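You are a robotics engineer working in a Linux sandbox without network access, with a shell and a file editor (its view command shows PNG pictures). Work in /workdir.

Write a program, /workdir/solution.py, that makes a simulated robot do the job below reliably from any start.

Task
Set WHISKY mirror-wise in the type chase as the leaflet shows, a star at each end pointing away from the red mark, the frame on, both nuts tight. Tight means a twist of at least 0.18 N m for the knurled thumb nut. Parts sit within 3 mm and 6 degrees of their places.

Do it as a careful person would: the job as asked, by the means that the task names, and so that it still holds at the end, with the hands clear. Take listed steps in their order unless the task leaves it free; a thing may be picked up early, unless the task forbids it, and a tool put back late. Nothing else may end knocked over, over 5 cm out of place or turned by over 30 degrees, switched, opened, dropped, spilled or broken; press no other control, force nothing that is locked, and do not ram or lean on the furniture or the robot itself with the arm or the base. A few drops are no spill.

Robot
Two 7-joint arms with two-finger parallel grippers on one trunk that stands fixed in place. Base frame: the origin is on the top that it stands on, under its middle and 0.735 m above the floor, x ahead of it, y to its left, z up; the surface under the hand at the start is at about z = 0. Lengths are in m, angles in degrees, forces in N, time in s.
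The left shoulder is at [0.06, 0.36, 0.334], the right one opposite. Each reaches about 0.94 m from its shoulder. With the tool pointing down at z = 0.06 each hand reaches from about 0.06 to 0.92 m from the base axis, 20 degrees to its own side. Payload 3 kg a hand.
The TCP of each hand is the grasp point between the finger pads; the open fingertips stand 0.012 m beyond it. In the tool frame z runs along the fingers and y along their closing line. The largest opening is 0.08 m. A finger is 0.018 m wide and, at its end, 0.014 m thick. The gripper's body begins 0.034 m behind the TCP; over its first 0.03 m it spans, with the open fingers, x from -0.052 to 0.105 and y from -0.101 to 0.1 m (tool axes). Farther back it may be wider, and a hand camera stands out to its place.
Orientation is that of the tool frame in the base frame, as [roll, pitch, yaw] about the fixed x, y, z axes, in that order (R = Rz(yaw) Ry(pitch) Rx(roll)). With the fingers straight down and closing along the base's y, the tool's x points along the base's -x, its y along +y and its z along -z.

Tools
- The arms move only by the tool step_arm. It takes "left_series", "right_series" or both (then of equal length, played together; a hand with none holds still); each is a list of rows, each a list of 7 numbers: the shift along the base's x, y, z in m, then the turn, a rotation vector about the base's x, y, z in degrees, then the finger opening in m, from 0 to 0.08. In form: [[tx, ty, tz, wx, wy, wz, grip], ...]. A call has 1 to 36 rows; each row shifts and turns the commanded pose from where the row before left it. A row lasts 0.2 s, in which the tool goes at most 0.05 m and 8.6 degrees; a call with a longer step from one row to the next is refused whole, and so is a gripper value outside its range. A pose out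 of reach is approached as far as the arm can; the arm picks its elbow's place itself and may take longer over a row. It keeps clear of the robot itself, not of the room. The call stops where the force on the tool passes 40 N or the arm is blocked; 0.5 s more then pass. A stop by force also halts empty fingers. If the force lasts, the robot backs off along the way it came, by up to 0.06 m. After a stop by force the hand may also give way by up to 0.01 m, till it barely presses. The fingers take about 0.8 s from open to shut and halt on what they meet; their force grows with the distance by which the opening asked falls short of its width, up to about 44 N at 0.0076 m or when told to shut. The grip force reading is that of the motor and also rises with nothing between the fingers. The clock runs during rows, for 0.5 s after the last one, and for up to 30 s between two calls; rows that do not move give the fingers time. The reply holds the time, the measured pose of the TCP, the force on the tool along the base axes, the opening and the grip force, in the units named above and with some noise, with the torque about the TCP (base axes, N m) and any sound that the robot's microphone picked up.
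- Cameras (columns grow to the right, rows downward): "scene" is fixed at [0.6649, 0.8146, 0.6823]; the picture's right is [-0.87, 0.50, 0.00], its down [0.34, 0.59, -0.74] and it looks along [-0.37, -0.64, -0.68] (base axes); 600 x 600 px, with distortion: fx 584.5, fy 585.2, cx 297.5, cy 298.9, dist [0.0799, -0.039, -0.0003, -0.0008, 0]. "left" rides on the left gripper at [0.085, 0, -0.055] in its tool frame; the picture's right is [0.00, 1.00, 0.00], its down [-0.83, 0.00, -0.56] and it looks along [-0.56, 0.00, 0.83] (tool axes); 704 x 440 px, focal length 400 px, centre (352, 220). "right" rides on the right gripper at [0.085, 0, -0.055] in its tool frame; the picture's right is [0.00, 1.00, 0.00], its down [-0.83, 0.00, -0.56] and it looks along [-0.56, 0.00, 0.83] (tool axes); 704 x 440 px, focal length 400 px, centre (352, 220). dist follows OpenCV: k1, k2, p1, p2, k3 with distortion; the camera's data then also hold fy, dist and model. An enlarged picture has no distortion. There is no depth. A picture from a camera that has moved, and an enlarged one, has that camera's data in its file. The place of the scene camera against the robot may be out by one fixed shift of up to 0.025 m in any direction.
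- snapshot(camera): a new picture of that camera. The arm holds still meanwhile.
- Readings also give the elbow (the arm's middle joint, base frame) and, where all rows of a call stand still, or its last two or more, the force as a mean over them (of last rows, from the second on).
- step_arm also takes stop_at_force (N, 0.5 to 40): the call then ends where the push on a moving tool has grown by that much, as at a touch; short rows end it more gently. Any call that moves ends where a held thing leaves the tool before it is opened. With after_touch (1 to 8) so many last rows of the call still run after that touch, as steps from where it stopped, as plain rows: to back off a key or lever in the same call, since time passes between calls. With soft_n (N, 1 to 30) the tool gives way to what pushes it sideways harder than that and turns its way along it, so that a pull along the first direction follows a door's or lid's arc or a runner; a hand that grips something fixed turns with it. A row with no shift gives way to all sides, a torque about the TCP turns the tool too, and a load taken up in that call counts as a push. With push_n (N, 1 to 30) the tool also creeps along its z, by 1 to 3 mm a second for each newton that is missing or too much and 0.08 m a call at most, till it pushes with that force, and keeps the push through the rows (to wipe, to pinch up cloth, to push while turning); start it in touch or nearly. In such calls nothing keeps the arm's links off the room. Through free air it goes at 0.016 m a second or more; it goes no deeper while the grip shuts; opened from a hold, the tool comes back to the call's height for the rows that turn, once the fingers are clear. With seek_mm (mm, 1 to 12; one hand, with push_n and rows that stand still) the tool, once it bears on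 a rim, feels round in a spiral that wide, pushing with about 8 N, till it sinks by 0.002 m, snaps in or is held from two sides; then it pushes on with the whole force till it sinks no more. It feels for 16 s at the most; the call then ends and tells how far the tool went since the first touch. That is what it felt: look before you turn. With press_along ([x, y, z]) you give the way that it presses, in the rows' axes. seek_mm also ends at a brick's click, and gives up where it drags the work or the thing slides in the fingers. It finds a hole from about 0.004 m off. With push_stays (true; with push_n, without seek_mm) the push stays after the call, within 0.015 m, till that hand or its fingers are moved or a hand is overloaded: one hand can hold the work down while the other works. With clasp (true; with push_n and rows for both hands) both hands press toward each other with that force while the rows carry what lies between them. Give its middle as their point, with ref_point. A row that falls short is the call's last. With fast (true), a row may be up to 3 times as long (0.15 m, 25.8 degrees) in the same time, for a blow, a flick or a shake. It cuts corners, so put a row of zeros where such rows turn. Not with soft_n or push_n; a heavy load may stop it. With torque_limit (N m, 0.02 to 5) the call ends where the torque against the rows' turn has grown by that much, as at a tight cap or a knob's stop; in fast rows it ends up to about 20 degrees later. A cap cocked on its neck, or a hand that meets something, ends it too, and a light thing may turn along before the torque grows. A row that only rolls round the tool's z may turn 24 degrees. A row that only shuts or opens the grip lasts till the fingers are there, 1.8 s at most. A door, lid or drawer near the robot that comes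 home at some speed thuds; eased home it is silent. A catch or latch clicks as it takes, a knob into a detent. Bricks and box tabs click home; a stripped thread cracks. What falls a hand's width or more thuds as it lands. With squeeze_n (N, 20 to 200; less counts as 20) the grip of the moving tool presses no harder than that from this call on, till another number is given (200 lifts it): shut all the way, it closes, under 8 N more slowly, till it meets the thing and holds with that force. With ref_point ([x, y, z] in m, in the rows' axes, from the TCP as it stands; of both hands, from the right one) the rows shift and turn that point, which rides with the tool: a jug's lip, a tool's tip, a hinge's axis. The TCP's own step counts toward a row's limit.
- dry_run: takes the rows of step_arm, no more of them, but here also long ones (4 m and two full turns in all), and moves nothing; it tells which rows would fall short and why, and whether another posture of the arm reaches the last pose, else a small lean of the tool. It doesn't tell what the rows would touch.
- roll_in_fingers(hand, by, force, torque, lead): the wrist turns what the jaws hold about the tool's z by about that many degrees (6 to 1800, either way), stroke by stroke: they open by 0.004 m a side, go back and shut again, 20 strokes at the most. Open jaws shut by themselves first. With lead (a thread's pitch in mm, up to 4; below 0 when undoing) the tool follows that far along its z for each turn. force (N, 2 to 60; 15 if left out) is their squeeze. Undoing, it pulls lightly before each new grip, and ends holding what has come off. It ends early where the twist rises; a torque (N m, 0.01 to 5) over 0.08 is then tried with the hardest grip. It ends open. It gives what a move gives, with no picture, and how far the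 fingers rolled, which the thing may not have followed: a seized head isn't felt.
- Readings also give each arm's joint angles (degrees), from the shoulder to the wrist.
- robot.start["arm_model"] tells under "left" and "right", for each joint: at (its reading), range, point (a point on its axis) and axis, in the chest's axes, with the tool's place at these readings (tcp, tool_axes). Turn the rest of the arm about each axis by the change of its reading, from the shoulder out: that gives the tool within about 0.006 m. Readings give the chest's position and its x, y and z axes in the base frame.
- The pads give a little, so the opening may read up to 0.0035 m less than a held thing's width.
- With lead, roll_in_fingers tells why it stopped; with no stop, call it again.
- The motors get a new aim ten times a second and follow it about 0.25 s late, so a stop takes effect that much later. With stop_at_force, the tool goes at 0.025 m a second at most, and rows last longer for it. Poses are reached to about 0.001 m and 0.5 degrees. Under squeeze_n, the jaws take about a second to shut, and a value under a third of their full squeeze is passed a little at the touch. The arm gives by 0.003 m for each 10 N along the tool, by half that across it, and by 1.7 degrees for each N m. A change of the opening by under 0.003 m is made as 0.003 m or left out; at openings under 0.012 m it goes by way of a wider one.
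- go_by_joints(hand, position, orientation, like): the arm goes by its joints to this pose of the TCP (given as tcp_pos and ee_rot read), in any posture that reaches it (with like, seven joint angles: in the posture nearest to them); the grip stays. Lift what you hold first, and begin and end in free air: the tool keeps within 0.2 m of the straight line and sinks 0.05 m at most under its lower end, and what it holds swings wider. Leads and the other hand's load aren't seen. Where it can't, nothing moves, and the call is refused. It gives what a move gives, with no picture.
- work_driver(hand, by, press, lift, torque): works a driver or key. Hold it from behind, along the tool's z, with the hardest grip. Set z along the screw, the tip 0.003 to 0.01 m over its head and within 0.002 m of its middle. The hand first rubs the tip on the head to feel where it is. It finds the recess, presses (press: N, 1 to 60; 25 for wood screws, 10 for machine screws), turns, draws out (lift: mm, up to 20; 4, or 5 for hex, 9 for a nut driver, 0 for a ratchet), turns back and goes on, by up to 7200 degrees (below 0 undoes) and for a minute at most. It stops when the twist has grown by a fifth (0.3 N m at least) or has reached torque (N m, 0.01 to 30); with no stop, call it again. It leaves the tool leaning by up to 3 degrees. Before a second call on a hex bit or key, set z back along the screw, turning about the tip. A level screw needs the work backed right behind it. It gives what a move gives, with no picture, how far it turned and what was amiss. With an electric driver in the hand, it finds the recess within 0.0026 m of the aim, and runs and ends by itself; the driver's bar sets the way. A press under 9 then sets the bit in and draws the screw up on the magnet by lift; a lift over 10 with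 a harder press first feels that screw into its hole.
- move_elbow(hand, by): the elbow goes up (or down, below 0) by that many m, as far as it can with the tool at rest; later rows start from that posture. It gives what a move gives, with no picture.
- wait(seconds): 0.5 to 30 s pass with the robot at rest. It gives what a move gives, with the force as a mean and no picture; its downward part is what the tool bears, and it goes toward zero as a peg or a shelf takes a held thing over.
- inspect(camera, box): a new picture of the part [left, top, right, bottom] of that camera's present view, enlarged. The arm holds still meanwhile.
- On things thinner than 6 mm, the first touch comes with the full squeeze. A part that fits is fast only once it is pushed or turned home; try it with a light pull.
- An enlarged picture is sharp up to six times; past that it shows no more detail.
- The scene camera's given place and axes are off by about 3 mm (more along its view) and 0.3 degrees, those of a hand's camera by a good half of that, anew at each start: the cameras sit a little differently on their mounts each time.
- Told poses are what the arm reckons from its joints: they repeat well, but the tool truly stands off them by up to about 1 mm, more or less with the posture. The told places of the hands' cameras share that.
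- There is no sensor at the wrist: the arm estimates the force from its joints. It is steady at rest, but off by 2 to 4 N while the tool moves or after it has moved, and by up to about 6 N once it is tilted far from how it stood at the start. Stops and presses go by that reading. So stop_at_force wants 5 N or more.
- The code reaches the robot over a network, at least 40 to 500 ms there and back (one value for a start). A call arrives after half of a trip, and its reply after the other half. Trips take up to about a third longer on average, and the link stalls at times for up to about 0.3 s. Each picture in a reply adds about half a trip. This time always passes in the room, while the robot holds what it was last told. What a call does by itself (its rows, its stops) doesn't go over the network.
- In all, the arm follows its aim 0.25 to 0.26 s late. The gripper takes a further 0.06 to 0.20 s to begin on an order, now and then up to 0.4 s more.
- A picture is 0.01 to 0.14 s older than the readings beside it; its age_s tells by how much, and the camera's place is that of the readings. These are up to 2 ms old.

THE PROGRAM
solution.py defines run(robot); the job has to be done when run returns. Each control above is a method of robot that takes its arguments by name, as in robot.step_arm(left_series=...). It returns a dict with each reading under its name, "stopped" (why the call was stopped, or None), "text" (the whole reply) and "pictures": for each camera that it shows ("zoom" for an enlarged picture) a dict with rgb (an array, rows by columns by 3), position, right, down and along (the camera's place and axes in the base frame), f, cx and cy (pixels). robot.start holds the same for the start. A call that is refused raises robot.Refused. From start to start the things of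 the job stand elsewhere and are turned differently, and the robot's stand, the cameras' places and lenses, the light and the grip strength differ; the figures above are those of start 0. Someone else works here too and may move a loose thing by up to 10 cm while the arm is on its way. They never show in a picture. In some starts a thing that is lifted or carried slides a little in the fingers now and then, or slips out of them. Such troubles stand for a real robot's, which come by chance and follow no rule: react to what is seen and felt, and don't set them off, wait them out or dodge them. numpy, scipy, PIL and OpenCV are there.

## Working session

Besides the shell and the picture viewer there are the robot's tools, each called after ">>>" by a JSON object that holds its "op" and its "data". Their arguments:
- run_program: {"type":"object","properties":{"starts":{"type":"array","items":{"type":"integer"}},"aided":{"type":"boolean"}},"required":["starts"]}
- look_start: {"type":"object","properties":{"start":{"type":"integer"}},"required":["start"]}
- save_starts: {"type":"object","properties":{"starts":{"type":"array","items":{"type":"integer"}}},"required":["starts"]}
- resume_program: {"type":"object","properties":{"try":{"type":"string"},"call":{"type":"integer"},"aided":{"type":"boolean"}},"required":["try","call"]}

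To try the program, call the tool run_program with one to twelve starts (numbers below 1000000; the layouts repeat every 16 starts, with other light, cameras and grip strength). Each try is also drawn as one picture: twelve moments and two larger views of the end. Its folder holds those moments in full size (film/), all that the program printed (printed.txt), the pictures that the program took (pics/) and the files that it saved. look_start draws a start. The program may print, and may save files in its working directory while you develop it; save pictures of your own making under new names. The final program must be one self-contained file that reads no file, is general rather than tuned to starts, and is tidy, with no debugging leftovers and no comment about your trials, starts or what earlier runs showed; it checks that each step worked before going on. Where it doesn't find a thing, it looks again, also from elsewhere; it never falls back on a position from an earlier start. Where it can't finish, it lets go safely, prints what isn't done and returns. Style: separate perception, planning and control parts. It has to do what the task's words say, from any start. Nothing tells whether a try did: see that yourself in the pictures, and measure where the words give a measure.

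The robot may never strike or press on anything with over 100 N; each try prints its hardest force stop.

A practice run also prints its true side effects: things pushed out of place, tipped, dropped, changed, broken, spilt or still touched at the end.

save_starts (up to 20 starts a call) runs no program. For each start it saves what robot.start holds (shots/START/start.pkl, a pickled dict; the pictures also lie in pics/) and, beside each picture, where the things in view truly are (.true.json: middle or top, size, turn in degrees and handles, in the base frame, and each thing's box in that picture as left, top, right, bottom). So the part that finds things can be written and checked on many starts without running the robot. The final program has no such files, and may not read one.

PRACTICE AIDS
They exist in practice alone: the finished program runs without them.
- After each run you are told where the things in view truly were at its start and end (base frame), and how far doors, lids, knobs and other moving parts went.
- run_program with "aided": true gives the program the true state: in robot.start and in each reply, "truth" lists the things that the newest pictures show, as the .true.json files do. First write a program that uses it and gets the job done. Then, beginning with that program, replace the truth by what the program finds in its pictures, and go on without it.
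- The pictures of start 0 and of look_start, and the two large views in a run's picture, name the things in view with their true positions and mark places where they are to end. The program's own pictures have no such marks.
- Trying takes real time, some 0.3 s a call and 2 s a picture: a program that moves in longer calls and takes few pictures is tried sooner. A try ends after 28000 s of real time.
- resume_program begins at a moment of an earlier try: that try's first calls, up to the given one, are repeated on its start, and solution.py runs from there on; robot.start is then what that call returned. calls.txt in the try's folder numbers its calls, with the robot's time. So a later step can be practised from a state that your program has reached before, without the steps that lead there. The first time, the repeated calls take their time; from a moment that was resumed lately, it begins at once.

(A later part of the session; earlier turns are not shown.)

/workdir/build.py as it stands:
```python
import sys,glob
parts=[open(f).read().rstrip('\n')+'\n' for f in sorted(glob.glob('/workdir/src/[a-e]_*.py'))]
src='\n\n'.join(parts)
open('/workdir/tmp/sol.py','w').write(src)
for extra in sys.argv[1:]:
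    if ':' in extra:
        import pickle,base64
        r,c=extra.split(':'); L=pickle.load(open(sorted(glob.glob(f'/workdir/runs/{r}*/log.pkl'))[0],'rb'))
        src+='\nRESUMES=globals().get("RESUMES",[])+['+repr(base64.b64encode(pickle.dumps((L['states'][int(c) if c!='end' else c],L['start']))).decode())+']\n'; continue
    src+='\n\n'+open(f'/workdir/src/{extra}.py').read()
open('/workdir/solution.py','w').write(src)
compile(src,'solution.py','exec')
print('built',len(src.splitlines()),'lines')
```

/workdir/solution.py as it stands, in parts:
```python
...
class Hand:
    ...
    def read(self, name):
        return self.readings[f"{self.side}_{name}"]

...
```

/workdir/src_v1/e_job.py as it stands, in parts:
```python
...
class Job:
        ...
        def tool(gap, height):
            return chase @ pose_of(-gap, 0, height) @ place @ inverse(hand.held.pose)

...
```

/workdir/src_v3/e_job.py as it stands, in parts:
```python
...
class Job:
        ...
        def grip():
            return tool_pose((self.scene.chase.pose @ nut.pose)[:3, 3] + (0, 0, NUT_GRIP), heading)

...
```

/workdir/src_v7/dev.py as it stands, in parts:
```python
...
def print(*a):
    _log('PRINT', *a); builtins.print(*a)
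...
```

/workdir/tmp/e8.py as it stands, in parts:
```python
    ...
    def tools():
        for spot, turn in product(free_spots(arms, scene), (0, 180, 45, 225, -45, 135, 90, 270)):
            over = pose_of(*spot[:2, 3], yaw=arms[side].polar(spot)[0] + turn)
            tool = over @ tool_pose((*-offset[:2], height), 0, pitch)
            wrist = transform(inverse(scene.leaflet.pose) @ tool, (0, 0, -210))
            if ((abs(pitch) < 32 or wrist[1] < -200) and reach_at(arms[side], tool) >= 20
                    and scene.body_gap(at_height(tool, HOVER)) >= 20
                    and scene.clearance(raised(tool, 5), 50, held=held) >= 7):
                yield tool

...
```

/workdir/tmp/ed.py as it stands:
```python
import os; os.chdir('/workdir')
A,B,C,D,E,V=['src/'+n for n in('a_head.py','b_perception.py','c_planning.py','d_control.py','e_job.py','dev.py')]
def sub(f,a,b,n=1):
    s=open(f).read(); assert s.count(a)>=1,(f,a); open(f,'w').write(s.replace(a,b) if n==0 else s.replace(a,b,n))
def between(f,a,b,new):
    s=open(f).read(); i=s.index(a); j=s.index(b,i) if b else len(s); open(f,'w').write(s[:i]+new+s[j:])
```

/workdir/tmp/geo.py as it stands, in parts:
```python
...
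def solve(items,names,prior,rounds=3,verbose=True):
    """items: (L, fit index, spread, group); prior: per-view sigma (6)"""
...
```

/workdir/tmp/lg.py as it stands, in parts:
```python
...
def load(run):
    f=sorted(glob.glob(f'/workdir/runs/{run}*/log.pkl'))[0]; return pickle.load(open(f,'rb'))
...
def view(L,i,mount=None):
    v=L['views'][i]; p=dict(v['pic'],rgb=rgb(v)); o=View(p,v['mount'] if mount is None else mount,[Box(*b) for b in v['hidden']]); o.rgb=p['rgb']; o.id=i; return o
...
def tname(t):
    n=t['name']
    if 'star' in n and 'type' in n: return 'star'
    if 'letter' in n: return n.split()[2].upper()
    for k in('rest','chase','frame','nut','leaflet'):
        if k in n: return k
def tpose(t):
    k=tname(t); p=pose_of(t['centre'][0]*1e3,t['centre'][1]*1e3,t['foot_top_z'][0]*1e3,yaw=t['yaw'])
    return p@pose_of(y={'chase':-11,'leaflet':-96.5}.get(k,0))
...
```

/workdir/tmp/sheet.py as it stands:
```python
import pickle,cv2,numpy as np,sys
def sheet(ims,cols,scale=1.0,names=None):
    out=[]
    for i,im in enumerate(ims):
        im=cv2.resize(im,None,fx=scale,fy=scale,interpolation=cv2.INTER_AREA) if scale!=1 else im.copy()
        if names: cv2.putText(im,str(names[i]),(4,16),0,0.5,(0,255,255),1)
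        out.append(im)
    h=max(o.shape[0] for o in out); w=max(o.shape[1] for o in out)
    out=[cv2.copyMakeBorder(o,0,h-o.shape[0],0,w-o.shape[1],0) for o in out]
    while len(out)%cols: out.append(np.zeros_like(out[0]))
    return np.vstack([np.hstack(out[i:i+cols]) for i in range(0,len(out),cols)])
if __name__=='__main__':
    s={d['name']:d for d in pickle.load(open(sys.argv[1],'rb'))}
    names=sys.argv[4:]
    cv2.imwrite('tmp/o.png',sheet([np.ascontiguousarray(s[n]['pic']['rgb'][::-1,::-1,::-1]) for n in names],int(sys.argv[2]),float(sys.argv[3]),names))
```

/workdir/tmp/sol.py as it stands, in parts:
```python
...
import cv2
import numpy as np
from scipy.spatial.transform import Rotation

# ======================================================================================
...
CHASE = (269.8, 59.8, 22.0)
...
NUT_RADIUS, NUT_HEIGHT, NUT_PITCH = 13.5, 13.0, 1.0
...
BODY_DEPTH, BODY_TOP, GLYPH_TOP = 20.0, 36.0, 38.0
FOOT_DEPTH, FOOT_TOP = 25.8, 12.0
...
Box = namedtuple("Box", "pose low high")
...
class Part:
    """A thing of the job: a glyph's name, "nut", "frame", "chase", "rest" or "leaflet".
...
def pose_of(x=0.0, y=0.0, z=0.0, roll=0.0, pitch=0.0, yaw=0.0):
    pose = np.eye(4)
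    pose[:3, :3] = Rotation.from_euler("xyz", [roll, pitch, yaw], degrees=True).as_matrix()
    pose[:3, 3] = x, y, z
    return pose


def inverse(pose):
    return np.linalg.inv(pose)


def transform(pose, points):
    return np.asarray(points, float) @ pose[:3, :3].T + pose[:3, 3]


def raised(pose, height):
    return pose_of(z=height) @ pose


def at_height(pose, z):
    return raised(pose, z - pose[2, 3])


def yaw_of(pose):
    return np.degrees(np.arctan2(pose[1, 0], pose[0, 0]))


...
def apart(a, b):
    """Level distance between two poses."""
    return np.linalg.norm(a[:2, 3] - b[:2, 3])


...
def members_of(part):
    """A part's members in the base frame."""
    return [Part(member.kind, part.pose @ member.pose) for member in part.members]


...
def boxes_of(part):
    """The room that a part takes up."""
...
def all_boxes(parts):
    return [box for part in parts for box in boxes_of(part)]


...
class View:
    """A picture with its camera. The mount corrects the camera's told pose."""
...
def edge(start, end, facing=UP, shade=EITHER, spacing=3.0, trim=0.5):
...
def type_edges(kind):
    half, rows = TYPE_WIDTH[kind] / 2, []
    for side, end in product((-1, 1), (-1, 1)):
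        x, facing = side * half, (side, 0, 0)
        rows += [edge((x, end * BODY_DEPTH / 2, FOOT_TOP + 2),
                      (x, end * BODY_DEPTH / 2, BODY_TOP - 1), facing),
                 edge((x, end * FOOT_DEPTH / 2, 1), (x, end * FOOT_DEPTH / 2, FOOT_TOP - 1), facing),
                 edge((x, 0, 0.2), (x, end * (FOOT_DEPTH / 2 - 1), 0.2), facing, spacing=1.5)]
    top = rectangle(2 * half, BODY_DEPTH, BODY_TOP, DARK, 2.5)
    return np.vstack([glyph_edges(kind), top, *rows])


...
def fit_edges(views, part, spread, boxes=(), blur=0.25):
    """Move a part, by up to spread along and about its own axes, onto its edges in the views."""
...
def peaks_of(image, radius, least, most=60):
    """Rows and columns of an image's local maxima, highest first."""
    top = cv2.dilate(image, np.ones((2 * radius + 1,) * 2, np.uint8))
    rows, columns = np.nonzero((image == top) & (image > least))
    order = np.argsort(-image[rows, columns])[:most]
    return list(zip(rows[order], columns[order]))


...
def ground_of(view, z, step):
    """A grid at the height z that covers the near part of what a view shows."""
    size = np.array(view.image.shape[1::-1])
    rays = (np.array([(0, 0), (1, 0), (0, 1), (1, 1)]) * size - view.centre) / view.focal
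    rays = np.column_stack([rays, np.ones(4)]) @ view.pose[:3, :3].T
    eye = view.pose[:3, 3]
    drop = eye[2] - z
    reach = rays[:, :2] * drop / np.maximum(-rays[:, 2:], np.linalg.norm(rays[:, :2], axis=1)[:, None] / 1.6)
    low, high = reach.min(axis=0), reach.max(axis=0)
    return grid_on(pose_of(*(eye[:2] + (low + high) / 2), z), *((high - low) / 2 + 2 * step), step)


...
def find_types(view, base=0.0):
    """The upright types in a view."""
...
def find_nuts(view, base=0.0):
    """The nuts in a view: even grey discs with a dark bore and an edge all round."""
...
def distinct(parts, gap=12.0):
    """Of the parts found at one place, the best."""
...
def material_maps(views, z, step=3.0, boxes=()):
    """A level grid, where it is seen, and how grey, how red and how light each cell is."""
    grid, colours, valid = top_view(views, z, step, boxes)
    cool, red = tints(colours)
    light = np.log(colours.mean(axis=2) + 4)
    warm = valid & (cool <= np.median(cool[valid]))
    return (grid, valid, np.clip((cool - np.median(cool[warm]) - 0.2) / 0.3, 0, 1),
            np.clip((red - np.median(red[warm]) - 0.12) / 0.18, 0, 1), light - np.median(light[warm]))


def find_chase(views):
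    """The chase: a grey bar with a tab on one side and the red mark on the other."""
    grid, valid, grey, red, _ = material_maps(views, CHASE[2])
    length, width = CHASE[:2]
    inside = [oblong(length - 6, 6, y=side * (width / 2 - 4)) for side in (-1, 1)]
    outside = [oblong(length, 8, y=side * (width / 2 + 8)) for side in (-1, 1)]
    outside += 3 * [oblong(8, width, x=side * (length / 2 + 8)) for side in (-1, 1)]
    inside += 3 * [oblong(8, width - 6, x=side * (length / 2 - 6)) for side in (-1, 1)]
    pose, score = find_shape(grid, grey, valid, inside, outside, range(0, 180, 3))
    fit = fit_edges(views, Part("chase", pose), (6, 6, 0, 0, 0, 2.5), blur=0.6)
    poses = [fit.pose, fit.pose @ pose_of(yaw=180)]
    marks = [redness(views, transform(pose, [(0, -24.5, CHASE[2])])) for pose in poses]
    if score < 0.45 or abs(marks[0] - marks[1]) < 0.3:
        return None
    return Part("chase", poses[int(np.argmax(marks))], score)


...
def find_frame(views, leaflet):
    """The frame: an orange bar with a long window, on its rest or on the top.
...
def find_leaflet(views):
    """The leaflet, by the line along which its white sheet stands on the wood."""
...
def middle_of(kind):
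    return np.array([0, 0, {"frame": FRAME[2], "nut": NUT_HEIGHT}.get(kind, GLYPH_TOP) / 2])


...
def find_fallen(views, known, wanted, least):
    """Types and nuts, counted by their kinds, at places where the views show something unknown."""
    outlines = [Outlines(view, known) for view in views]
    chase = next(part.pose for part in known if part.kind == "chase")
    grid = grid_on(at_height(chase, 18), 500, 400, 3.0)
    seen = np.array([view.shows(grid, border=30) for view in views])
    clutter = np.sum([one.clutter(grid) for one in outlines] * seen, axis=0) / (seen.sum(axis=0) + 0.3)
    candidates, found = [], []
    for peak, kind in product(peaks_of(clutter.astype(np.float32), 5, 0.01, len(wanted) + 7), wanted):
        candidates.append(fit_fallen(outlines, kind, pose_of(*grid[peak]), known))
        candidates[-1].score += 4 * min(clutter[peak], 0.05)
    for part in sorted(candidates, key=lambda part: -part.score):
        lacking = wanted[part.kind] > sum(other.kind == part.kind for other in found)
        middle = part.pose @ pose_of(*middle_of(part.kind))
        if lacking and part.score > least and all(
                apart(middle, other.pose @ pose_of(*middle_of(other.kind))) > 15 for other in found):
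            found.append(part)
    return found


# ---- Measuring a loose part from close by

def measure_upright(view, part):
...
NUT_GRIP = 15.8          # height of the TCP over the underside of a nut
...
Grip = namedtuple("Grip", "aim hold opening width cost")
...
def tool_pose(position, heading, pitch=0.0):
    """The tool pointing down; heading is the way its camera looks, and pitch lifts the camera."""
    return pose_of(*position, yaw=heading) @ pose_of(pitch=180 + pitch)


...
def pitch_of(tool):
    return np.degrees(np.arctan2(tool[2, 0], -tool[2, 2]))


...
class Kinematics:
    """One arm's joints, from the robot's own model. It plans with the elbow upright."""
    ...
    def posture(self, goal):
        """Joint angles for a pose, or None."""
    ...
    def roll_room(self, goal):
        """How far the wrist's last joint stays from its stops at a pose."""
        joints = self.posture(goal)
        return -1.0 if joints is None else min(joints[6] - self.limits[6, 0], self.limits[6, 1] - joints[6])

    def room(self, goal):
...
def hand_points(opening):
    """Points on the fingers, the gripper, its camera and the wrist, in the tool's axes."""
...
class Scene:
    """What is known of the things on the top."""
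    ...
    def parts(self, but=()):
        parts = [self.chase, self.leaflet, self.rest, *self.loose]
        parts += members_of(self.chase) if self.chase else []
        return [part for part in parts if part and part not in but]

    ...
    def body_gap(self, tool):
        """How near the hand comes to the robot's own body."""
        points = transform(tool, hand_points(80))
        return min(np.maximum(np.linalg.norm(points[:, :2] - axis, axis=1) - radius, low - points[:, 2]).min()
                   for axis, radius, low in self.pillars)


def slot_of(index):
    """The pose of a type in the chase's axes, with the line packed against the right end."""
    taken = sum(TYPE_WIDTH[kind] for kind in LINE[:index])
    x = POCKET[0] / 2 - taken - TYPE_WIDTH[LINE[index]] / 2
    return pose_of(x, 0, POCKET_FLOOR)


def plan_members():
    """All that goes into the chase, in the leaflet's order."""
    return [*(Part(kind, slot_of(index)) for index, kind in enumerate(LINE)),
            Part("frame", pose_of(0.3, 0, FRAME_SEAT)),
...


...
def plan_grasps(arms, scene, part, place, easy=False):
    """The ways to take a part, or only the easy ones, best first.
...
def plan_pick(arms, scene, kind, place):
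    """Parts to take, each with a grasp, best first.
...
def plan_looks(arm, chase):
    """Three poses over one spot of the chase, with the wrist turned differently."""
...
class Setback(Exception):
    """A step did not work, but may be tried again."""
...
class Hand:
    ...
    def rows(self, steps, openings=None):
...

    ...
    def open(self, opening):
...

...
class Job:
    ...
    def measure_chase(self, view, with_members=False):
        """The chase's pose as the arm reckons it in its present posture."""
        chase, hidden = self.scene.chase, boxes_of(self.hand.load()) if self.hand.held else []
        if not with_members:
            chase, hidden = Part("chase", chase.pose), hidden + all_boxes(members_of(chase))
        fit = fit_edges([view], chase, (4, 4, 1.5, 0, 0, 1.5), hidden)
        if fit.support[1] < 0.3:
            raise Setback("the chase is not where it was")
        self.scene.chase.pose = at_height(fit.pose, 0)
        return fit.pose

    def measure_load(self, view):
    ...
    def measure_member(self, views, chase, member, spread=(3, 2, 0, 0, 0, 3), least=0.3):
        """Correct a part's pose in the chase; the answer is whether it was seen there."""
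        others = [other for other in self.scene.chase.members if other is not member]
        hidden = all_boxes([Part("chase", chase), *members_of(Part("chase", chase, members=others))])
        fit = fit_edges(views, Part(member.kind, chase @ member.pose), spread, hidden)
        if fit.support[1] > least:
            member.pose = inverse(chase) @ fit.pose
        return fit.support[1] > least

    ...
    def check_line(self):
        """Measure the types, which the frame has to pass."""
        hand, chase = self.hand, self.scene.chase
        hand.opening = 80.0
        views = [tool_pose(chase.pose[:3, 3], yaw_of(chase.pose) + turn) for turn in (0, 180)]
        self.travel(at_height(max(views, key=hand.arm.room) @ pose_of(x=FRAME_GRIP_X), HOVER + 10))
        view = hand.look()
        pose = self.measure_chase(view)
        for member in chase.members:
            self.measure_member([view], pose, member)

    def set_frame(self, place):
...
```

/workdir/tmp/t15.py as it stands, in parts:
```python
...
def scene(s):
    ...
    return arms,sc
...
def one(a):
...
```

View /workdir/tmp/o.png

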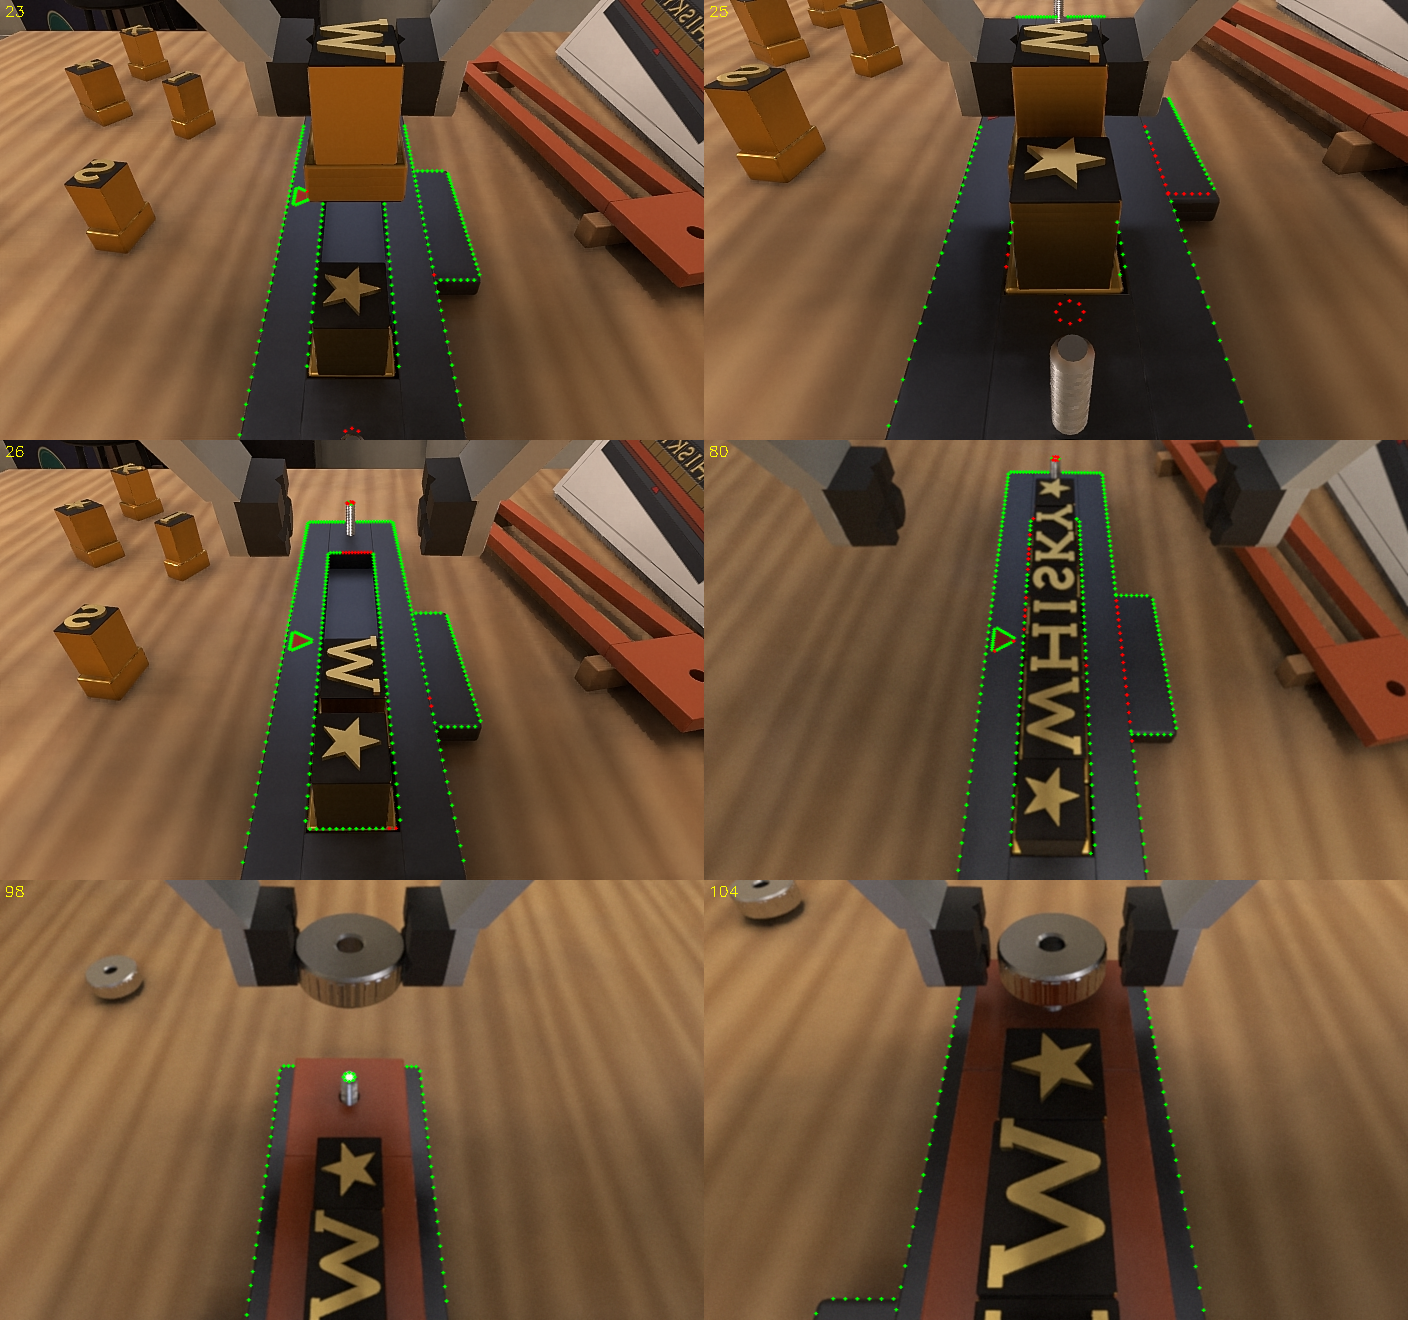

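```bash
cd /workdir; cat > tmp/e36.py <<'EOF'
from ed import *
sub(E,'''        chase, hidden = self.scene.chase, boxes_of(self.hand.load()) if self.hand.held else []
        if not with_members:
            chase, hidden = Part("chase", chase.pose), hidden + all_boxes(members_of(chase))
        fit = fit_edges([view], chase, (4, 4, 1.5, 0, 0, 1.5), hidden)
        if fit.support[1] < 0.3:
            raise Setback("the chase is not where it was")
        self.scene.chase.pose = at_height(fit.pose, 0)
        return fit.pose
''','''        hidden = boxes_of(self.hand.load()) if self.hand.held else []
        pose = measure_chase(view, self.scene.chase, hidden, with_members)
        if pose is None:
            raise Setback("the chase is not where it was")
        self.scene.chase.pose = at_height(pose, 0)
        return pose
''')
sub(B,'''# ---- Measuring a loose part from close by
''','''# ---- Measuring from close by

def measure_chase(view, chase, hidden, with_members):
    """The exact pose of the chase, or None if it is not about where it is thought to be.

    Few of its own edges tell where it lies lengthwise, so the fewer of them are found, the less
    it is shifted that way.
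    """
    if not with_members:
        chase, hidden = Part("chase", chase.pose), hidden + all_boxes(members_of(chase))
    for lengthwise in (4, 1.5, 0):
        fit = fit_edges([view], chase, (lengthwise, 4, 1.5, 0, 0, 1.5), hidden)
        shift = abs((inverse(chase.pose) @ fit.pose)[0, 3])
        if with_members or shift < 10 * fit.support[0] - 1.5:
            break
    return fit.pose if fit.support[1] > 0.3 else None

''')
sub(E,'''        for member in chase.members:
            self.measure_member([view], pose, member)
''','''        for index, member in enumerate(chase.members):
            member.pose = slot_of(index) @ pose_of(x=-0.5)
            self.measure_member([view], pose, member, (1.5, 1.5, 0, 0, 0, 3))
''')
EOF
(cd tmp; python3 e36.py); python3 build.py
cat > tmp/t26.py <<'EOF'
import sys,glob,os; sys.path.insert(0,'/workdir/tmp')
from lg import *
def _part(f): return f and Part(f[0], f[1], f[2], tuple(map(_part, f[3])), *f[4:])
for run in sorted(glob.glob('/workdir/runs/04[34]_start*'))[int(sys.argv[1])::2]:
    L=pickle.load(open(run+'/log.pkl','rb')); prev=None
    for k,f in enumerate(L['fits']):
        if f['kind']=='chase' and f['who'].startswith('measure_chase') and not f['members']:
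            sh=abs((inverse(f['pose'])@f['out'])[0,3])
            if sh<10*f['support'][0]-1.5: continue
            v=view(L,f['views'][0]); rec=L['views'][f['views'][0]]
            T=[tpose(t) for t in rec['truth'] if tname(t)=='chase'][0]
            p=measure_chase(v,Part('chase',f['pose']),[Box(*b) for b in f['boxes']],False)
            print(os.path.basename(run),k,f['who'][14:30],'sup',f['support'][0].round(2),'x err before/old/new',[round((inverse(T)@q)[0,3],1) for q in(f['pose'],f['out'],p)])
EOF
export OMP_NUM_THREADS=1 OPENBLAS_NUM_THREADS=1; (python3 tmp/t26.py 0 >tmp/o0.txt &  python3 tmp/t26.py 1 > tmp/o1.txt; wait); cat tmp/o0.txt tmp/o1.txt | sed 's/np.float64//g'
```

```text
built 2180 lines
043_start36 50 aim<set_type sup 0.15 x err before/old/new [(1.1), (2.4), (1.1)]
044_start56 46 aim<set_type sup 0.23 x err before/old/new [(0.0), (1.2), (-0.9)]
044_start58 84 let_go<set_frame sup 0.38 x err before/old/new [(-0.4), (2.3), (0.2)]
044_start58 92 face_nut<put_on_ sup 0.03 x err before/old/new [(0.4), (-0.7), (0.4)]
044_start58 96 face_nut<run_nut sup 0.0 x err before/old/new [(-0.3), (-0.5), (-0.3)]
044_start58 98 face_nut<run_nut sup 0.13 x err before/old/new [(0.2), (1.6), (0.2)]
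044_start58 100 face_nut<run_nut sup 0.0 x err before/old/new [(0.9), (-0.6), (0.9)]
043_start38 105 face_nut<put_on_ sup 0.32 x err before/old/new [(-0.3), (-4.8), (-0.3)]
043_start38 107 face_nut<run_nut sup 0.0 x err before/old/new [(-4.8), (-4.8), (-4.8)]
043_start38 109 face_nut<run_nut sup 0.0 x err before/old/new [(-4.0), (-4.0), (-4.0)]
043_start38 111 face_nut<run_nut sup 0.0 x err before/old/new [(-3.3), (-3.3), (-3.3)]
043_start38 113 face_nut<run_nut sup 0.0 x err before/old/new [(-2.6), (-2.6), (-2.6)]
043_start38 115 face_nut<run_nut sup 0.0 x err before/old/new [(-2.6), (-2.6), (-2.6)]
043_start38 117 face_nut<run_nut sup 0.0 x err before/old/new [(-1.9), (-1.9), (-1.9)]
043_start38 127 face_nut<put_on_ sup 0.22 x err before/old/new [(-0.4), (0.4), (0.3)]
043_start38 129 face_nut<run_nut sup 0.0 x err before/old/new [(0.4), (0.4), (0.4)]
043_start38 131 face_nut<run_nut sup 0.0 x err before/old/new [(-0.4), (-0.4), (-0.4)]
043_start38 133 face_nut<run_nut sup 0.0 x err before/old/new [(-0.4), (-0.4), (-0.4)]
043_start38 135 face_nut<run_nut sup 0.0 x err before/old/new [(-0.4), (-0.4), (-0.4)]
043_start38 137 face_nut<run_nut sup 0.0 x err before/old/new [(-0.4), (-0.4), (-0.4)]
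043_start38 139 face_nut<run_nut sup 0.0 x err before/old/new [(-1.1), (-1.1), (-1.1)]
043_start59 25 aim<set_type sup 0.27 x err before/old/new [(-2.9), (-7.7), (-2.9)]
044_start55 124 face_nut<run_nut sup 0.0 x err before/old/new [(-0.1), (-0.1), (-0.1)]
044_start55 144 face_nut<put_on_ sup 0.13 x err before/old/new [(-0.6), (-3.9), (-0.6)]
044_start55 146 face_nut<run_nut sup 0.13 x err before/old/new [(-3.9), (-5.9), (-3.9)]
044_start55 148 face_nut<run_nut sup 0.0 x err before/old/new [(-3.7), (-3.7), (-3.7)]
044_start55 150 face_nut<run_nut sup 0.0 x err before/old/new [(-3.5), (-3.5), (-3.5)]
044_start55 152 face_nut<run_nut sup 0.12 x err before/old/new [(-2.8), (-6.3), (-2.8)]
044_start55 157 face_nut<run_nut sup 0.0 x err before/old/new [(-0.4), (-0.4), (-0.4)]
044_start55 159 face_nut<run_nut sup 0.0 x err before/old/new [(-0.4), (-0.0), (-0.4)]
044_start57 46 aim<set_type sup 0.24 x err before/old/new [(1.6), (2.7), (1.6)]
```

```bash
cd /workdir; for f in src/[a-e]_*.py; do awk -v f=$f 'length>100{print f":"NR": "length": "$0}' $f; done; cat > tmp/unused.py <<'EOF'
import ast,re,collections
s=open('/workdir/solution.py').read(); t=ast.parse(s)
words=collections.Counter(re.findall(r'[A-Za-z_]\w*',re.sub(r'""".*?"""','',s,flags=re.S)))
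names=set()
for n in ast.walk(t):
    if isinstance(n,(ast.FunctionDef,ast.ClassDef)): names.add(n.name)
    if isinstance(n,ast.Name) and isinstance(n.ctx,ast.Store): names.add(n.id)
    if isinstance(n,ast.Attribute) and isinstance(n.ctx,ast.Store): names.add(n.attr)
    if isinstance(n,ast.alias): names.add(n.asname or n.name)
print('once:',[n for n in names if words[n]<2])
for f in ast.walk(t):
    if isinstance(f,ast.FunctionDef):
        loads={n.id for n in ast.walk(f) if isinstance(n,ast.Name) and isinstance(n.ctx,ast.Load)}
        stores={n.id for n in ast.walk(f) if isinstance(n,ast.Name) and isinstance(n.ctx,ast.Store)}|{a.arg for a in f.args.args}
        u=[x for x in stores-loads if x not in('_','self')]
        if u: print(f.name,u)
EOF
python3 tmp/unused.py
```

```text
src/b_perception.py:115: 101:                  edge((x, end * FOOT_DEPTH / 2, 1), (x, end * FOOT_DEPTH / 2, FOOT_TOP - 1), facing),
src/b_perception.py:248: 101:                 place=np.take_along_axis(place, best, 1), weight=np.take_along_axis(weight, best, 1))
src/b_perception.py:296: 103:             move = np.linalg.solve(slopes.T * weight @ slopes + stiffness, slopes.T @ (weight * place))
src/b_perception.py:354: 102:     cv2.fillPoly(canvas, [np.rint(((points / step + half + 0.5) * fine - 0.5) * 16).astype(np.int32)],
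src/b_perception.py:384: 105:     patches = np.lib.stride_tricks.sliding_window_view(grey - grey.mean(), (35, 35)).reshape(-1, 35 * 35)
src/b_perception.py:403: 109:     reach = rays[:, :2] * drop / np.maximum(-rays[:, 2:], np.linalg.norm(rays[:, :2], axis=1)[:, None] / 1.6)
src/b_perception.py:511: 102:             np.clip((red - np.median(red[warm]) - 0.12) / 0.18, 0, 1), light - np.median(light[warm]))
src/b_perception.py:574: 101:             fit = fit_edges(views, Part("frame", raised(pose, base)), (8, 8, 0, 0, 0, 2.5), blur=0.6)
src/b_perception.py:606: 104:         edges = cv2.Canny(dx.astype(np.int16), dy.astype(np.int16), least, 1.8 * least, L2gradient=True)
src/b_perception.py:634: 107:         points, way, facing = (local[:, :3, :3] @ rows[:, i:i + 3].T.astype(np.float32) for i in (0, 3, 6))
src/b_perception.py:640: 107:         direction = np.rint(np.arctan2(tangent[:, 1], tangent[:, 0]) / np.pi * self.DIRECTIONS).astype(int)
src/b_perception.py:691: 104:         angles = np.column_stack([90 * random.integers(4, size=(count, 2)), 360 * random.random(count)])
src/b_perception.py:694: 104:     middles = np.column_stack([random.normal(spot[:2, 3], 5, (count, 2)), random.uniform(5, 60, count)])
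src/b_perception.py:705: 107:     fit = fit_edges([one.view for one in near], part, (1.5, 1.5, 1.5, 2, 2, 2), all_boxes(known), blur=0.6)
src/b_perception.py:722: 103:     clutter = np.sum([one.clutter(grid) for one in outlines] * seen, axis=0) / (seen.sum(axis=0) + 0.3)
src/b_perception.py:724: 102:     for peak, kind in product(peaks_of(clutter.astype(np.float32), 5, 0.01, len(wanted) + 7), wanted):
src/b_perception.py:731: 101:                 apart(middle, other.pose @ pose_of(*middle_of(other.kind))) > 15 for other in found):
src/c_planning.py:8: 101: FRAME_GRIP_X = 22.0      # the frame is held off its middle, so that one end of its window is in view
src/c_planning.py:60: 105:         turns = Rotation.from_rotvec(self.axes * (joints - self.home)[:, None], degrees=True).as_matrix()
src/c_planning.py:88: 106:             slopes = np.vstack([np.radians(np.cross(axes, tool[:3, 3] - points).T), axes.T, np.eye(7)[2]])
src/c_planning.py:96: 108:         return -1.0 if joints is None else min(joints[6] - self.limits[6, 0], self.limits[6, 1] - joints[6])
src/c_planning.py:150: 116:         self.pillars += [(shoulder[:2], *size) for shoulder in shoulders for size in ((100.0, 0.0), (135.0, 235.0))]
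src/c_planning.py:175: 110:         return min(np.maximum(np.linalg.norm(points[:, :2] - axis, axis=1) - radius, low - points[:, 2]).min()
src/c_planning.py:258: 101:             tools = [tool_pose((0, 0, NUT_GRIP + abs(pitch) / 15), turn, pitch) for turn in (0, 180)]
src/c_planning.py:259: 102:             grips += [Grip(tool, tool, 2 * NUT_RADIUS + play, 2 * NUT_RADIUS, cost) for tool in tools]
src/c_planning.py:292: 103:         handles += [(pose_of(z=z), depth, 8 + width / 2), (pose_of(z=z, yaw=90), width, 8 + depth / 2)]
src/c_planning.py:339: 108:     return abs(pitch_of(tool)) < 32 or transform(inverse(scene.leaflet.pose) @ tool, (0, 0, -210))[1] < -200
src/c_planning.py:434: 101:     parts = sorted((part for part in scene.loose if part.kind == kind), key=lambda part: -part.score)
src/c_planning.py:451: 104:     looks = [[tool_pose(spot, yaw_of(chase) + across + turn) for turn in turns] for across in (90, -90)]
src/d_control.py:29: 108:     costs = [max(np.linalg.norm(move[:3]) / shift, np.linalg.norm(move[3:]) / turn, 1e-6) for move in moves]
src/e_job.py:156: 101:         hidden = all_boxes([Part("chase", chase), *members_of(Part("chase", chase, members=others))])
src/e_job.py:456: 101:         steps = [("finding the parts", self.survey), ("checking the camera", self.calibrate, "left")]
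once: []
find_chase ['red']
```

```bash
cd /workdir; cp tmp/sol.py tmp/sol_before.py; cat > tmp/e37.py <<'EOF'
from ed import *
sub(B,'''        rows += [edge((x, end * BODY_DEPTH / 2, FOOT_TOP + 2),
                      (x, end * BODY_DEPTH / 2, BODY_TOP - 1), facing),
                 edge((x, end * FOOT_DEPTH / 2, 1), (x, end * FOOT_DEPTH / 2, FOOT_TOP - 1), facing),
                 edge((x, 0, 0.2), (x, end * (FOOT_DEPTH / 2 - 1), 0.2), facing, spacing=1.5)]
''','''        body, foot = end * BODY_DEPTH / 2, end * FOOT_DEPTH / 2
        rows += [edge((x, body, FOOT_TOP + 2), (x, body, BODY_TOP - 1), facing),
                 edge((x, foot, 1), (x, foot, FOOT_TOP - 1), facing),
                 edge((x, 0, 0.2), (x, foot - end, 0.2), facing, spacing=1.5)]
''')
sub(B,'''                place=np.take_along_axis(place, best, 1), weight=np.take_along_axis(weight, best, 1))
''','''                place=np.take_along_axis(place, best, 1),
                weight=np.take_along_axis(weight, best, 1))
''')
sub(B,'''            move = np.linalg.solve(slopes.T * weight @ slopes + stiffness, slopes.T @ (weight * place))
''','''            weighted = slopes.T * weight
            move = np.linalg.solve(weighted @ slopes + stiffness, weighted @ place)
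''')
sub(B,'''    cv2.fillPoly(canvas, [np.rint(((points / step + half + 0.5) * fine - 0.5) * 16).astype(np.int32)],
                 255, shift=4)
''','''    corners = (points / step + half + 0.5) * fine - 0.5
    cv2.fillPoly(canvas, [np.rint(corners * 16).astype(np.int32)], 255, shift=4)
''')
sub(B,'''    patches = np.lib.stride_tricks.sliding_window_view(grey - grey.mean(), (35, 35)).reshape(-1, 35 * 35)
''','''    patches = sliding_window_view(grey - grey.mean(), (35, 35)).reshape(-1, 35 * 35)
''')
sub(A,'''import numpy as np
''','''import numpy as np
from numpy.lib.stride_tricks import sliding_window_view
''')
sub(B,'''    drop = eye[2] - z
    reach = rays[:, :2] * drop / np.maximum(-rays[:, 2:], np.linalg.norm(rays[:, :2], axis=1)[:, None] / 1.6)
''','''    fall = np.maximum(-rays[:, 2:], np.linalg.norm(rays[:, :2], axis=1, keepdims=True) / 1.6)
    reach = rays[:, :2] * (eye[2] - z) / fall
''')
sub(B,'''    return (grid, valid, np.clip((cool - np.median(cool[warm]) - 0.2) / 0.3, 0, 1),
            np.clip((red - np.median(red[warm]) - 0.12) / 0.18, 0, 1), light - np.median(light[warm]))
''','''    cool, red, light = (image - np.median(image[warm]) for image in (cool, red, light))
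    return grid, valid, np.clip((cool - 0.2) / 0.3, 0, 1), np.clip((red - 0.12) / 0.18, 0, 1), light
''')
sub(B,'grid, valid, grey, red, _ = material_maps(views, CHASE[2])','grid, valid, grey, _, _ = material_maps(views, CHASE[2])')
sub(B,'''            fit = fit_edges(views, Part("frame", raised(pose, base)), (8, 8, 0, 0, 0, 2.5), blur=0.6)
''','''            guess = Part("frame", raised(pose, base))
            fit = fit_edges(views, guess, (8, 8, 0, 0, 0, 2.5), blur=0.6)
''')
sub(B,'''        edges = cv2.Canny(dx.astype(np.int16), dy.astype(np.int16), least, 1.8 * least, L2gradient=True)
''','''        edges = cv2.Canny(np.int16(dx), np.int16(dy), least, 1.8 * least, L2gradient=True)
''')
sub(B,'''        points, way, facing = (local[:, :3, :3] @ rows[:, i:i + 3].T.astype(np.float32) for i in (0, 3, 6))
''','''        points, way, facing = (local[:, :3, :3] @ np.float32(rows[:, i:i + 3].T) for i in (0, 3, 6))
''')
sub(B,'''        direction = np.rint(np.arctan2(tangent[:, 1], tangent[:, 0]) / np.pi * self.DIRECTIONS).astype(int)
''','''        angle = np.arctan2(tangent[:, 1], tangent[:, 0])
        direction = np.rint(angle / np.pi * self.DIRECTIONS).astype(int)
''')
sub(B,'''        angles = np.column_stack([90 * random.integers(4, size=(count, 2)), 360 * random.random(count)])
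''','''        sides = 90 * random.integers(4, size=(count, 2))
        angles = np.column_stack([sides, 360 * random.random(count)])
''')
sub(B,'''    middles = np.column_stack([random.normal(spot[:2, 3], 5, (count, 2)), random.uniform(5, 60, count)])
''','''    middles = np.column_stack([random.normal(spot[:2, 3], 5, (count, 2)),
                               random.uniform(5, 60, count)])
''')
sub(B,'''    fit = fit_edges([one.view for one in near], part, (1.5, 1.5, 1.5, 2, 2, 2), all_boxes(known), blur=0.6)
''','''    views = [one.view for one in near]
    fit = fit_edges(views, part, (1.5, 1.5, 1.5, 2, 2, 2), all_boxes(known), blur=0.6)
''')
sub(B,'''    clutter = np.sum([one.clutter(grid) for one in outlines] * seen, axis=0) / (seen.sum(axis=0) + 0.3)
    candidates, found = [], []
    for peak, kind in product(peaks_of(clutter.astype(np.float32), 5, 0.01, len(wanted) + 7), wanted):
''','''    clutter = np.sum([one.clutter(grid) for one in outlines] * seen, axis=0)
    clutter = np.float32(clutter / (seen.sum(axis=0) + 0.3))
    candidates, found = [], []
    for peak, kind in product(peaks_of(clutter, 5, 0.01, len(wanted) + 7), wanted):
''')
sub(B,'''        middle = part.pose @ pose_of(*middle_of(part.kind))
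        if lacking and part.score > least and all(
                apart(middle, other.pose @ pose_of(*middle_of(other.kind))) > 15 for other in found):
''','''        middle, *others = (one.pose @ pose_of(*middle_of(one.kind)) for one in (part, *found))
        if lacking and part.score > least and all(apart(middle, other) > 15 for other in others):
''')
sub(C,"# the frame is held off its middle, so that one end of its window is in view","# the frame is held off its middle, to keep one end of its window in view")
sub(C,'''        turns = Rotation.from_rotvec(self.axes * (joints - self.home)[:, None], degrees=True).as_matrix()
        motion, points, axes = np.eye(4), [], []
        for point, axis, turn in zip(self.points, self.axes, turns):
''','''        turns = Rotation.from_rotvec(self.axes * (joints - self.home)[:, None], degrees=True)
        motion, points, axes = np.eye(4), [], []
        for point, axis, turn in zip(self.points, self.axes, turns.as_matrix()):
''')
sub(C,'''            slopes = np.vstack([np.radians(np.cross(axes, tool[:3, 3] - points).T), axes.T, np.eye(7)[2]])
''','''            levers = np.radians(np.cross(axes, tool[:3, 3] - points))
            slopes = np.vstack([levers.T, axes.T, np.eye(7)[2]])
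''')
sub(C,'''        joints = self.posture(goal)
        return -1.0 if joints is None else min(joints[6] - self.limits[6, 0], self.limits[6, 1] - joints[6])
''','''        joints, (low, high) = self.posture(goal), self.limits[6]
        return -1.0 if joints is None else min(joints[6] - low, high - joints[6])
''')
sub(C,'''        self.pillars += [(shoulder[:2], *size) for shoulder in shoulders for size in ((100.0, 0.0), (135.0, 235.0))]
''','''        for shoulder in shoulders:
            self.pillars += [(shoulder[:2], 100.0, 0.0), (shoulder[:2], 135.0, 235.0)]
''')
sub(C,'''        points = transform(tool, hand_points(80))
        return min(np.maximum(np.linalg.norm(points[:, :2] - axis, axis=1) - radius, low - points[:, 2]).min()
''','''        x, y, z = transform(tool, hand_points(80)).T
        return min(np.maximum(np.hypot(x - axis[0], y - axis[1]) - radius, low - z).min()
''')
sub(C,'''            tools = [tool_pose((0, 0, NUT_GRIP + abs(pitch) / 15), turn, pitch) for turn in (0, 180)]
            grips += [Grip(tool, tool, 2 * NUT_RADIUS + play, 2 * NUT_RADIUS, cost) for tool in tools]
''','''            width, z = 2 * NUT_RADIUS, NUT_GRIP + abs(pitch) / 15
            tools = [tool_pose((0, 0, z), heading, pitch) for heading in (0, 180)]
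            grips += [Grip(tool, tool, width + play, width, cost) for tool in tools]
''')
sub(C,'''        handles += [(pose_of(z=z), depth, 8 + width / 2), (pose_of(z=z, yaw=90), width, 8 + depth / 2)]
''','''        handles += [(pose_of(z=z), depth, 8 + width / 2),
                    (pose_of(z=z, yaw=90), width, 8 + depth / 2)]
''')
sub(C,'''    return abs(pitch_of(tool)) < 32 or transform(inverse(scene.leaflet.pose) @ tool, (0, 0, -210))[1] < -200
''','''    wrist = transform(inverse(scene.leaflet.pose) @ tool, (0, 0, -210))
    return abs(pitch_of(tool)) < 32 or wrist[1] < -200
''')
sub(C,'''    parts = sorted((part for part in scene.loose if part.kind == kind), key=lambda part: -part.score)
''','''    parts = [part for part in scene.loose if part.kind == kind]
    parts.sort(key=lambda part: -part.score)
''')
sub(C,'''    looks = [[tool_pose(spot, yaw_of(chase) + across + turn) for turn in turns] for across in (90, -90)]
''','''    looks = [[tool_pose(spot, yaw_of(chase) + across + turn) for turn in turns]
             for across in (90, -90)]
''')
sub(D,'''    costs = [max(np.linalg.norm(move[:3]) / shift, np.linalg.norm(move[3:]) / turn, 1e-6) for move in moves]
''','''    costs = [max(np.linalg.norm(move[:3]) / shift, np.linalg.norm(move[3:]) / turn, 1e-6)
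             for move in moves]
''')
sub(E,'''        others = [other for other in self.scene.chase.members if other is not member]
        hidden = all_boxes([Part("chase", chase), *members_of(Part("chase", chase, members=others))])
''','''        others = tuple(other for other in self.scene.chase.members if other is not member)
        holder = Part("chase", chase, members=others)
        hidden = all_boxes([holder, *members_of(holder)])
''')
sub(E,'''        steps = [("finding the parts", self.survey), ("checking the camera", self.calibrate, "left")]
''','''        steps = [("finding the parts", self.survey),
                 ("checking the camera", self.calibrate, "left")]
''')
EOF
(cd tmp; python3 e37.py); python3 build.py; awk 'length>100{print NR": "length": "$0}' solution.py; python3 tmp/unused.py; cat tmp/t21.py | head -30; sed -n 1,40p tmp/t15.py
```

```text
built 2198 lines
once: []
from lg import *
import time
S=pickle.load(open('/workdir/tmp/surveys.pkl','rb'))
for s in S:
    T=s['T']
    if not(s['first'] or 'frame' in T and (T['frame']['centre'][2]<0.01 or T['frame']['tilt']>2)): continue
    V=[view(s,i) for i in range(4)]; t0=time.time(); lf=find_leaflet(V); o=f"{s['run']} {s['i']} lf {lf.score:.2f}"
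    if 'leaflet' in T: o+=str(six(inverse(at_height(tpose(T['leaflet']),0))@lf.pose)[[0,1,5]])
    fr=find_frame(V,lf)
    if 'frame' in T:
        o+=f" fr tilt {T['frame']['tilt']} "+(f"{fr.score:.2f} {six(inverse(tpose(T['frame']))@fr.pose)[[0,1,2,5]]}" if fr else 'NONE')
    print(o,round(time.time()-t0,1))
# offline chain simulation of the stand-up planning
from lg import *
import time
from multiprocessing import Pool
def scene(s):
    arms,old=pickle.load(open(f'/workdir/tmp/scene{s}.pkl','rb'))
    st=pickle.load(open(f'/workdir/shots/{s}/start.pkl','rb')); chest=pose_of(*(1000*np.array(st['chest position'])))
    arms={h:Kinematics(st['arm_model'][h],chest,pose_of(*(1000*np.array(st[h+'_tcp_pos'])),*st[h+'_ee_rot'])) for h in('left','right')}
    sc=Scene([a.shoulder for a in arms.values()]); cp=lambda p:Part(p.kind,p.pose.copy(),p.score)
    sc.chase,sc.leaflet,sc.rest,sc.loose,sc.standing=cp(old.chase),cp(old.leaflet),cp(old.rest),[cp(p) for p in old.loose],list(old.standing)
    return arms,sc
def rest(kind,pose):
    t=tilt_of(pose); m=transform(pose,middle_of(kind))
    if t<(50 if kind=='nut' else 22): return Part(kind,pose_of(*m[:2],yaw=yaw_of(pose)))
    up=pose[2,:3].copy()
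    if t>(130 if kind=='nut' else 150): up=np.array([0,0,-1.])
    elif kind=='nut': up[2]=0
    elif abs(up[0])>abs(up[1]): up=np.array([np.sign(up[0]),0,0])
    else: up=np.array([0,np.sign(up[1]),-0.122])
    up=up/np.linalg.norm(up); v=pose[:3,:3]@up; ax=np.cross(v,UP); ang=np.degrees(np.arctan2(np.linalg.norm(ax),v[2]))
    p=stepped(pose,np.r_[0,0,0,ax/(np.linalg.norm(ax)+1e-9)*ang]); p[:3,3]+=m-transform(p,middle_of(kind))
    low=(transform(p,edges_all_round(kind)[:,:3]))[:,2].min()
    return Part(kind,raised(p,-low),fallen=True)
def one(a):
    s,seed=a; rnd=np.random.default_rng(seed*100+s); arms,sc=scene(s); M=plan_members(); k=int(rnd.choice([0,1,2,3,4,5,6,7,7,9,10]))
    for m in M[:k+1]:
        sc.loose+=[Part(m.kind,sc.chase.pose@pose_of(-100,-120))]*(not any(p.kind==m.kind for p in sc.loose)); p=min((p for p in sc.loose if p.kind==m.kind),key=lambda p:apart(p.pose,sc.chase.pose@m.pose)); sc.loose.remove(p)
    sc.chase.members=tuple(M[:k]); kind=p.kind; a,b=p.pose[:2,3],(sc.chase.pose@M[k].pose)[:2,3]
    for _ in range(1000):
        xy=a+(b-a)*rnd.choice([0,rnd.random(),0.8])+rnd.normal(size=2)*20
        R=Rotation.random(random_state=rnd.integers(1e9)).as_matrix(); P=np.eye(4); P[:3,:3]=R; P[:3,3]=np.r_[xy,20]-R@middle_of(kind)
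        q=rest(kind,P)
        if q.fallen and gap_between(np.vstack([surface_points(b_,3) for b_ in boxes_of(q)]),sc.boxes())>0.3 and min(np.linalg.norm(xy-ar.shoulder[:2]) for ar in arms.values())>150: break
    out=f'{s}/{seed} {kind} at {np.round(xy)} gap{gap_between(np.vstack([surface_points(b_,3) for b_ in boxes_of(q)]),sc.boxes()):.0f} t{tilt_of(q.pose):.0f}:'; t0=time.time()
    for n in range(5):
        G=plan_grasps(arms,sc,q,None)
        if not G: return out+' NOGRASP'
        g=G[0]; held=Part(kind,inverse(g.grip.hold),fallen=True); t=g.pose@g.grip.aim
        tool=next(plan_set_downs(arms,sc,g.side,held,M[k].pose),None)
        out+=f' {g.side[0]} p{pitch_of(t):.0f} z{g.grip.hold[2,3]:.0f}'
```

```bash
cd /workdir; cat > tmp/t27.py <<'EOF'
import sys,importlib,pickle,glob; sys.path.insert(0,'/workdir/tmp')
import numpy as np, cv2
import sol, sol_before
from collections import Counter
def view(M,L,i):
    v=L['views'][i]; p=dict(v['pic'],rgb=cv2.imdecode(np.frombuffer(v['pic']['png'],np.uint8),1)); return M.View(p,v['mount'],[M.Box(*b) for b in v['hidden']])
def everything(M,run):
    L=pickle.load(open(glob.glob(f'/workdir/runs/{run}*/log.pkl')[0],'rb')); V=[view(M,L,i) for i in range(4)]; st=L['start']
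    lf=M.find_leaflet(V); ch=M.find_chase(V); fr=M.find_frame(V,lf); loose=M.distinct(sum((M.find_types(v)+M.find_nuts(v) for v in V[1:]),[]))
    out=[p.pose for p in [lf,ch,fr,*loose]]
    chest=M.pose_of(*(1000*np.array(st['chest position'])))
    arms={h:M.Kinematics(st['arm_model'][h],chest,M.pose_of(*(1000*np.array(st[h+'_tcp_pos'])),*st[h+'_ee_rot'])) for h in('left','right')}
    sc=M.Scene([a.shoulder for a in arms.values()]); sc.chase,sc.leaflet,sc.loose=ch,lf,loose+[fr]; sc.standing+=[p.pose[:2,3] for p in loose]
    for m in M.plan_members():
        part,g=next(M.plan_pick(arms,sc,m.kind,m.pose)); out.append(g.pose@g.grip.aim)
    out+=M.plan_looks(arms['left'],ch.pose)
    f=M.find_fallen(V[1:],[ch,lf,fr,*loose[1:]],Counter([loose[0].kind]),0.3); out+=[p.pose for p in f]
    f[0].pose=f[0].pose@M.pose_of(z=12,roll=90); g=M.plan_grasps(arms,sc,f[0],None); out+=[x.grip.aim for x in g[:3]]
    return np.array(out)
for run in ('044_start55','044_start53'):
    a,b=everything(sol,run),everything(sol_before,run); print(run,a.shape,b.shape,np.abs(a-b).max())
EOF
time python3 tmp/t27.py
```

```text
044_start55 (31, 4, 4) (31, 4, 4) 8.810729923425242e-13Traceback (most recent call last):
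  File "/workdir/tmp/t27.py", line 21, in <module>
    a,b=everything(sol,run),everything(sol_before,run); print(run,a.shape,b.shape,np.abs(a-b).max())
        ~~~~~~~~~~^^^^^^^^^
  File "/workdir/tmp/t27.py", line 15, in everything
    part,g=next(M.plan_pick(arms,sc,m.kind,m.pose)); out.append(g.pose@g.grip.aim)
           ~~~~^^^^^^^^^^^^^^^^^^^^^^^^^^^^^^^^^^^^
StopIteration

real	3m17.904s
user	3m29.334s
sys	0m1.365s
```

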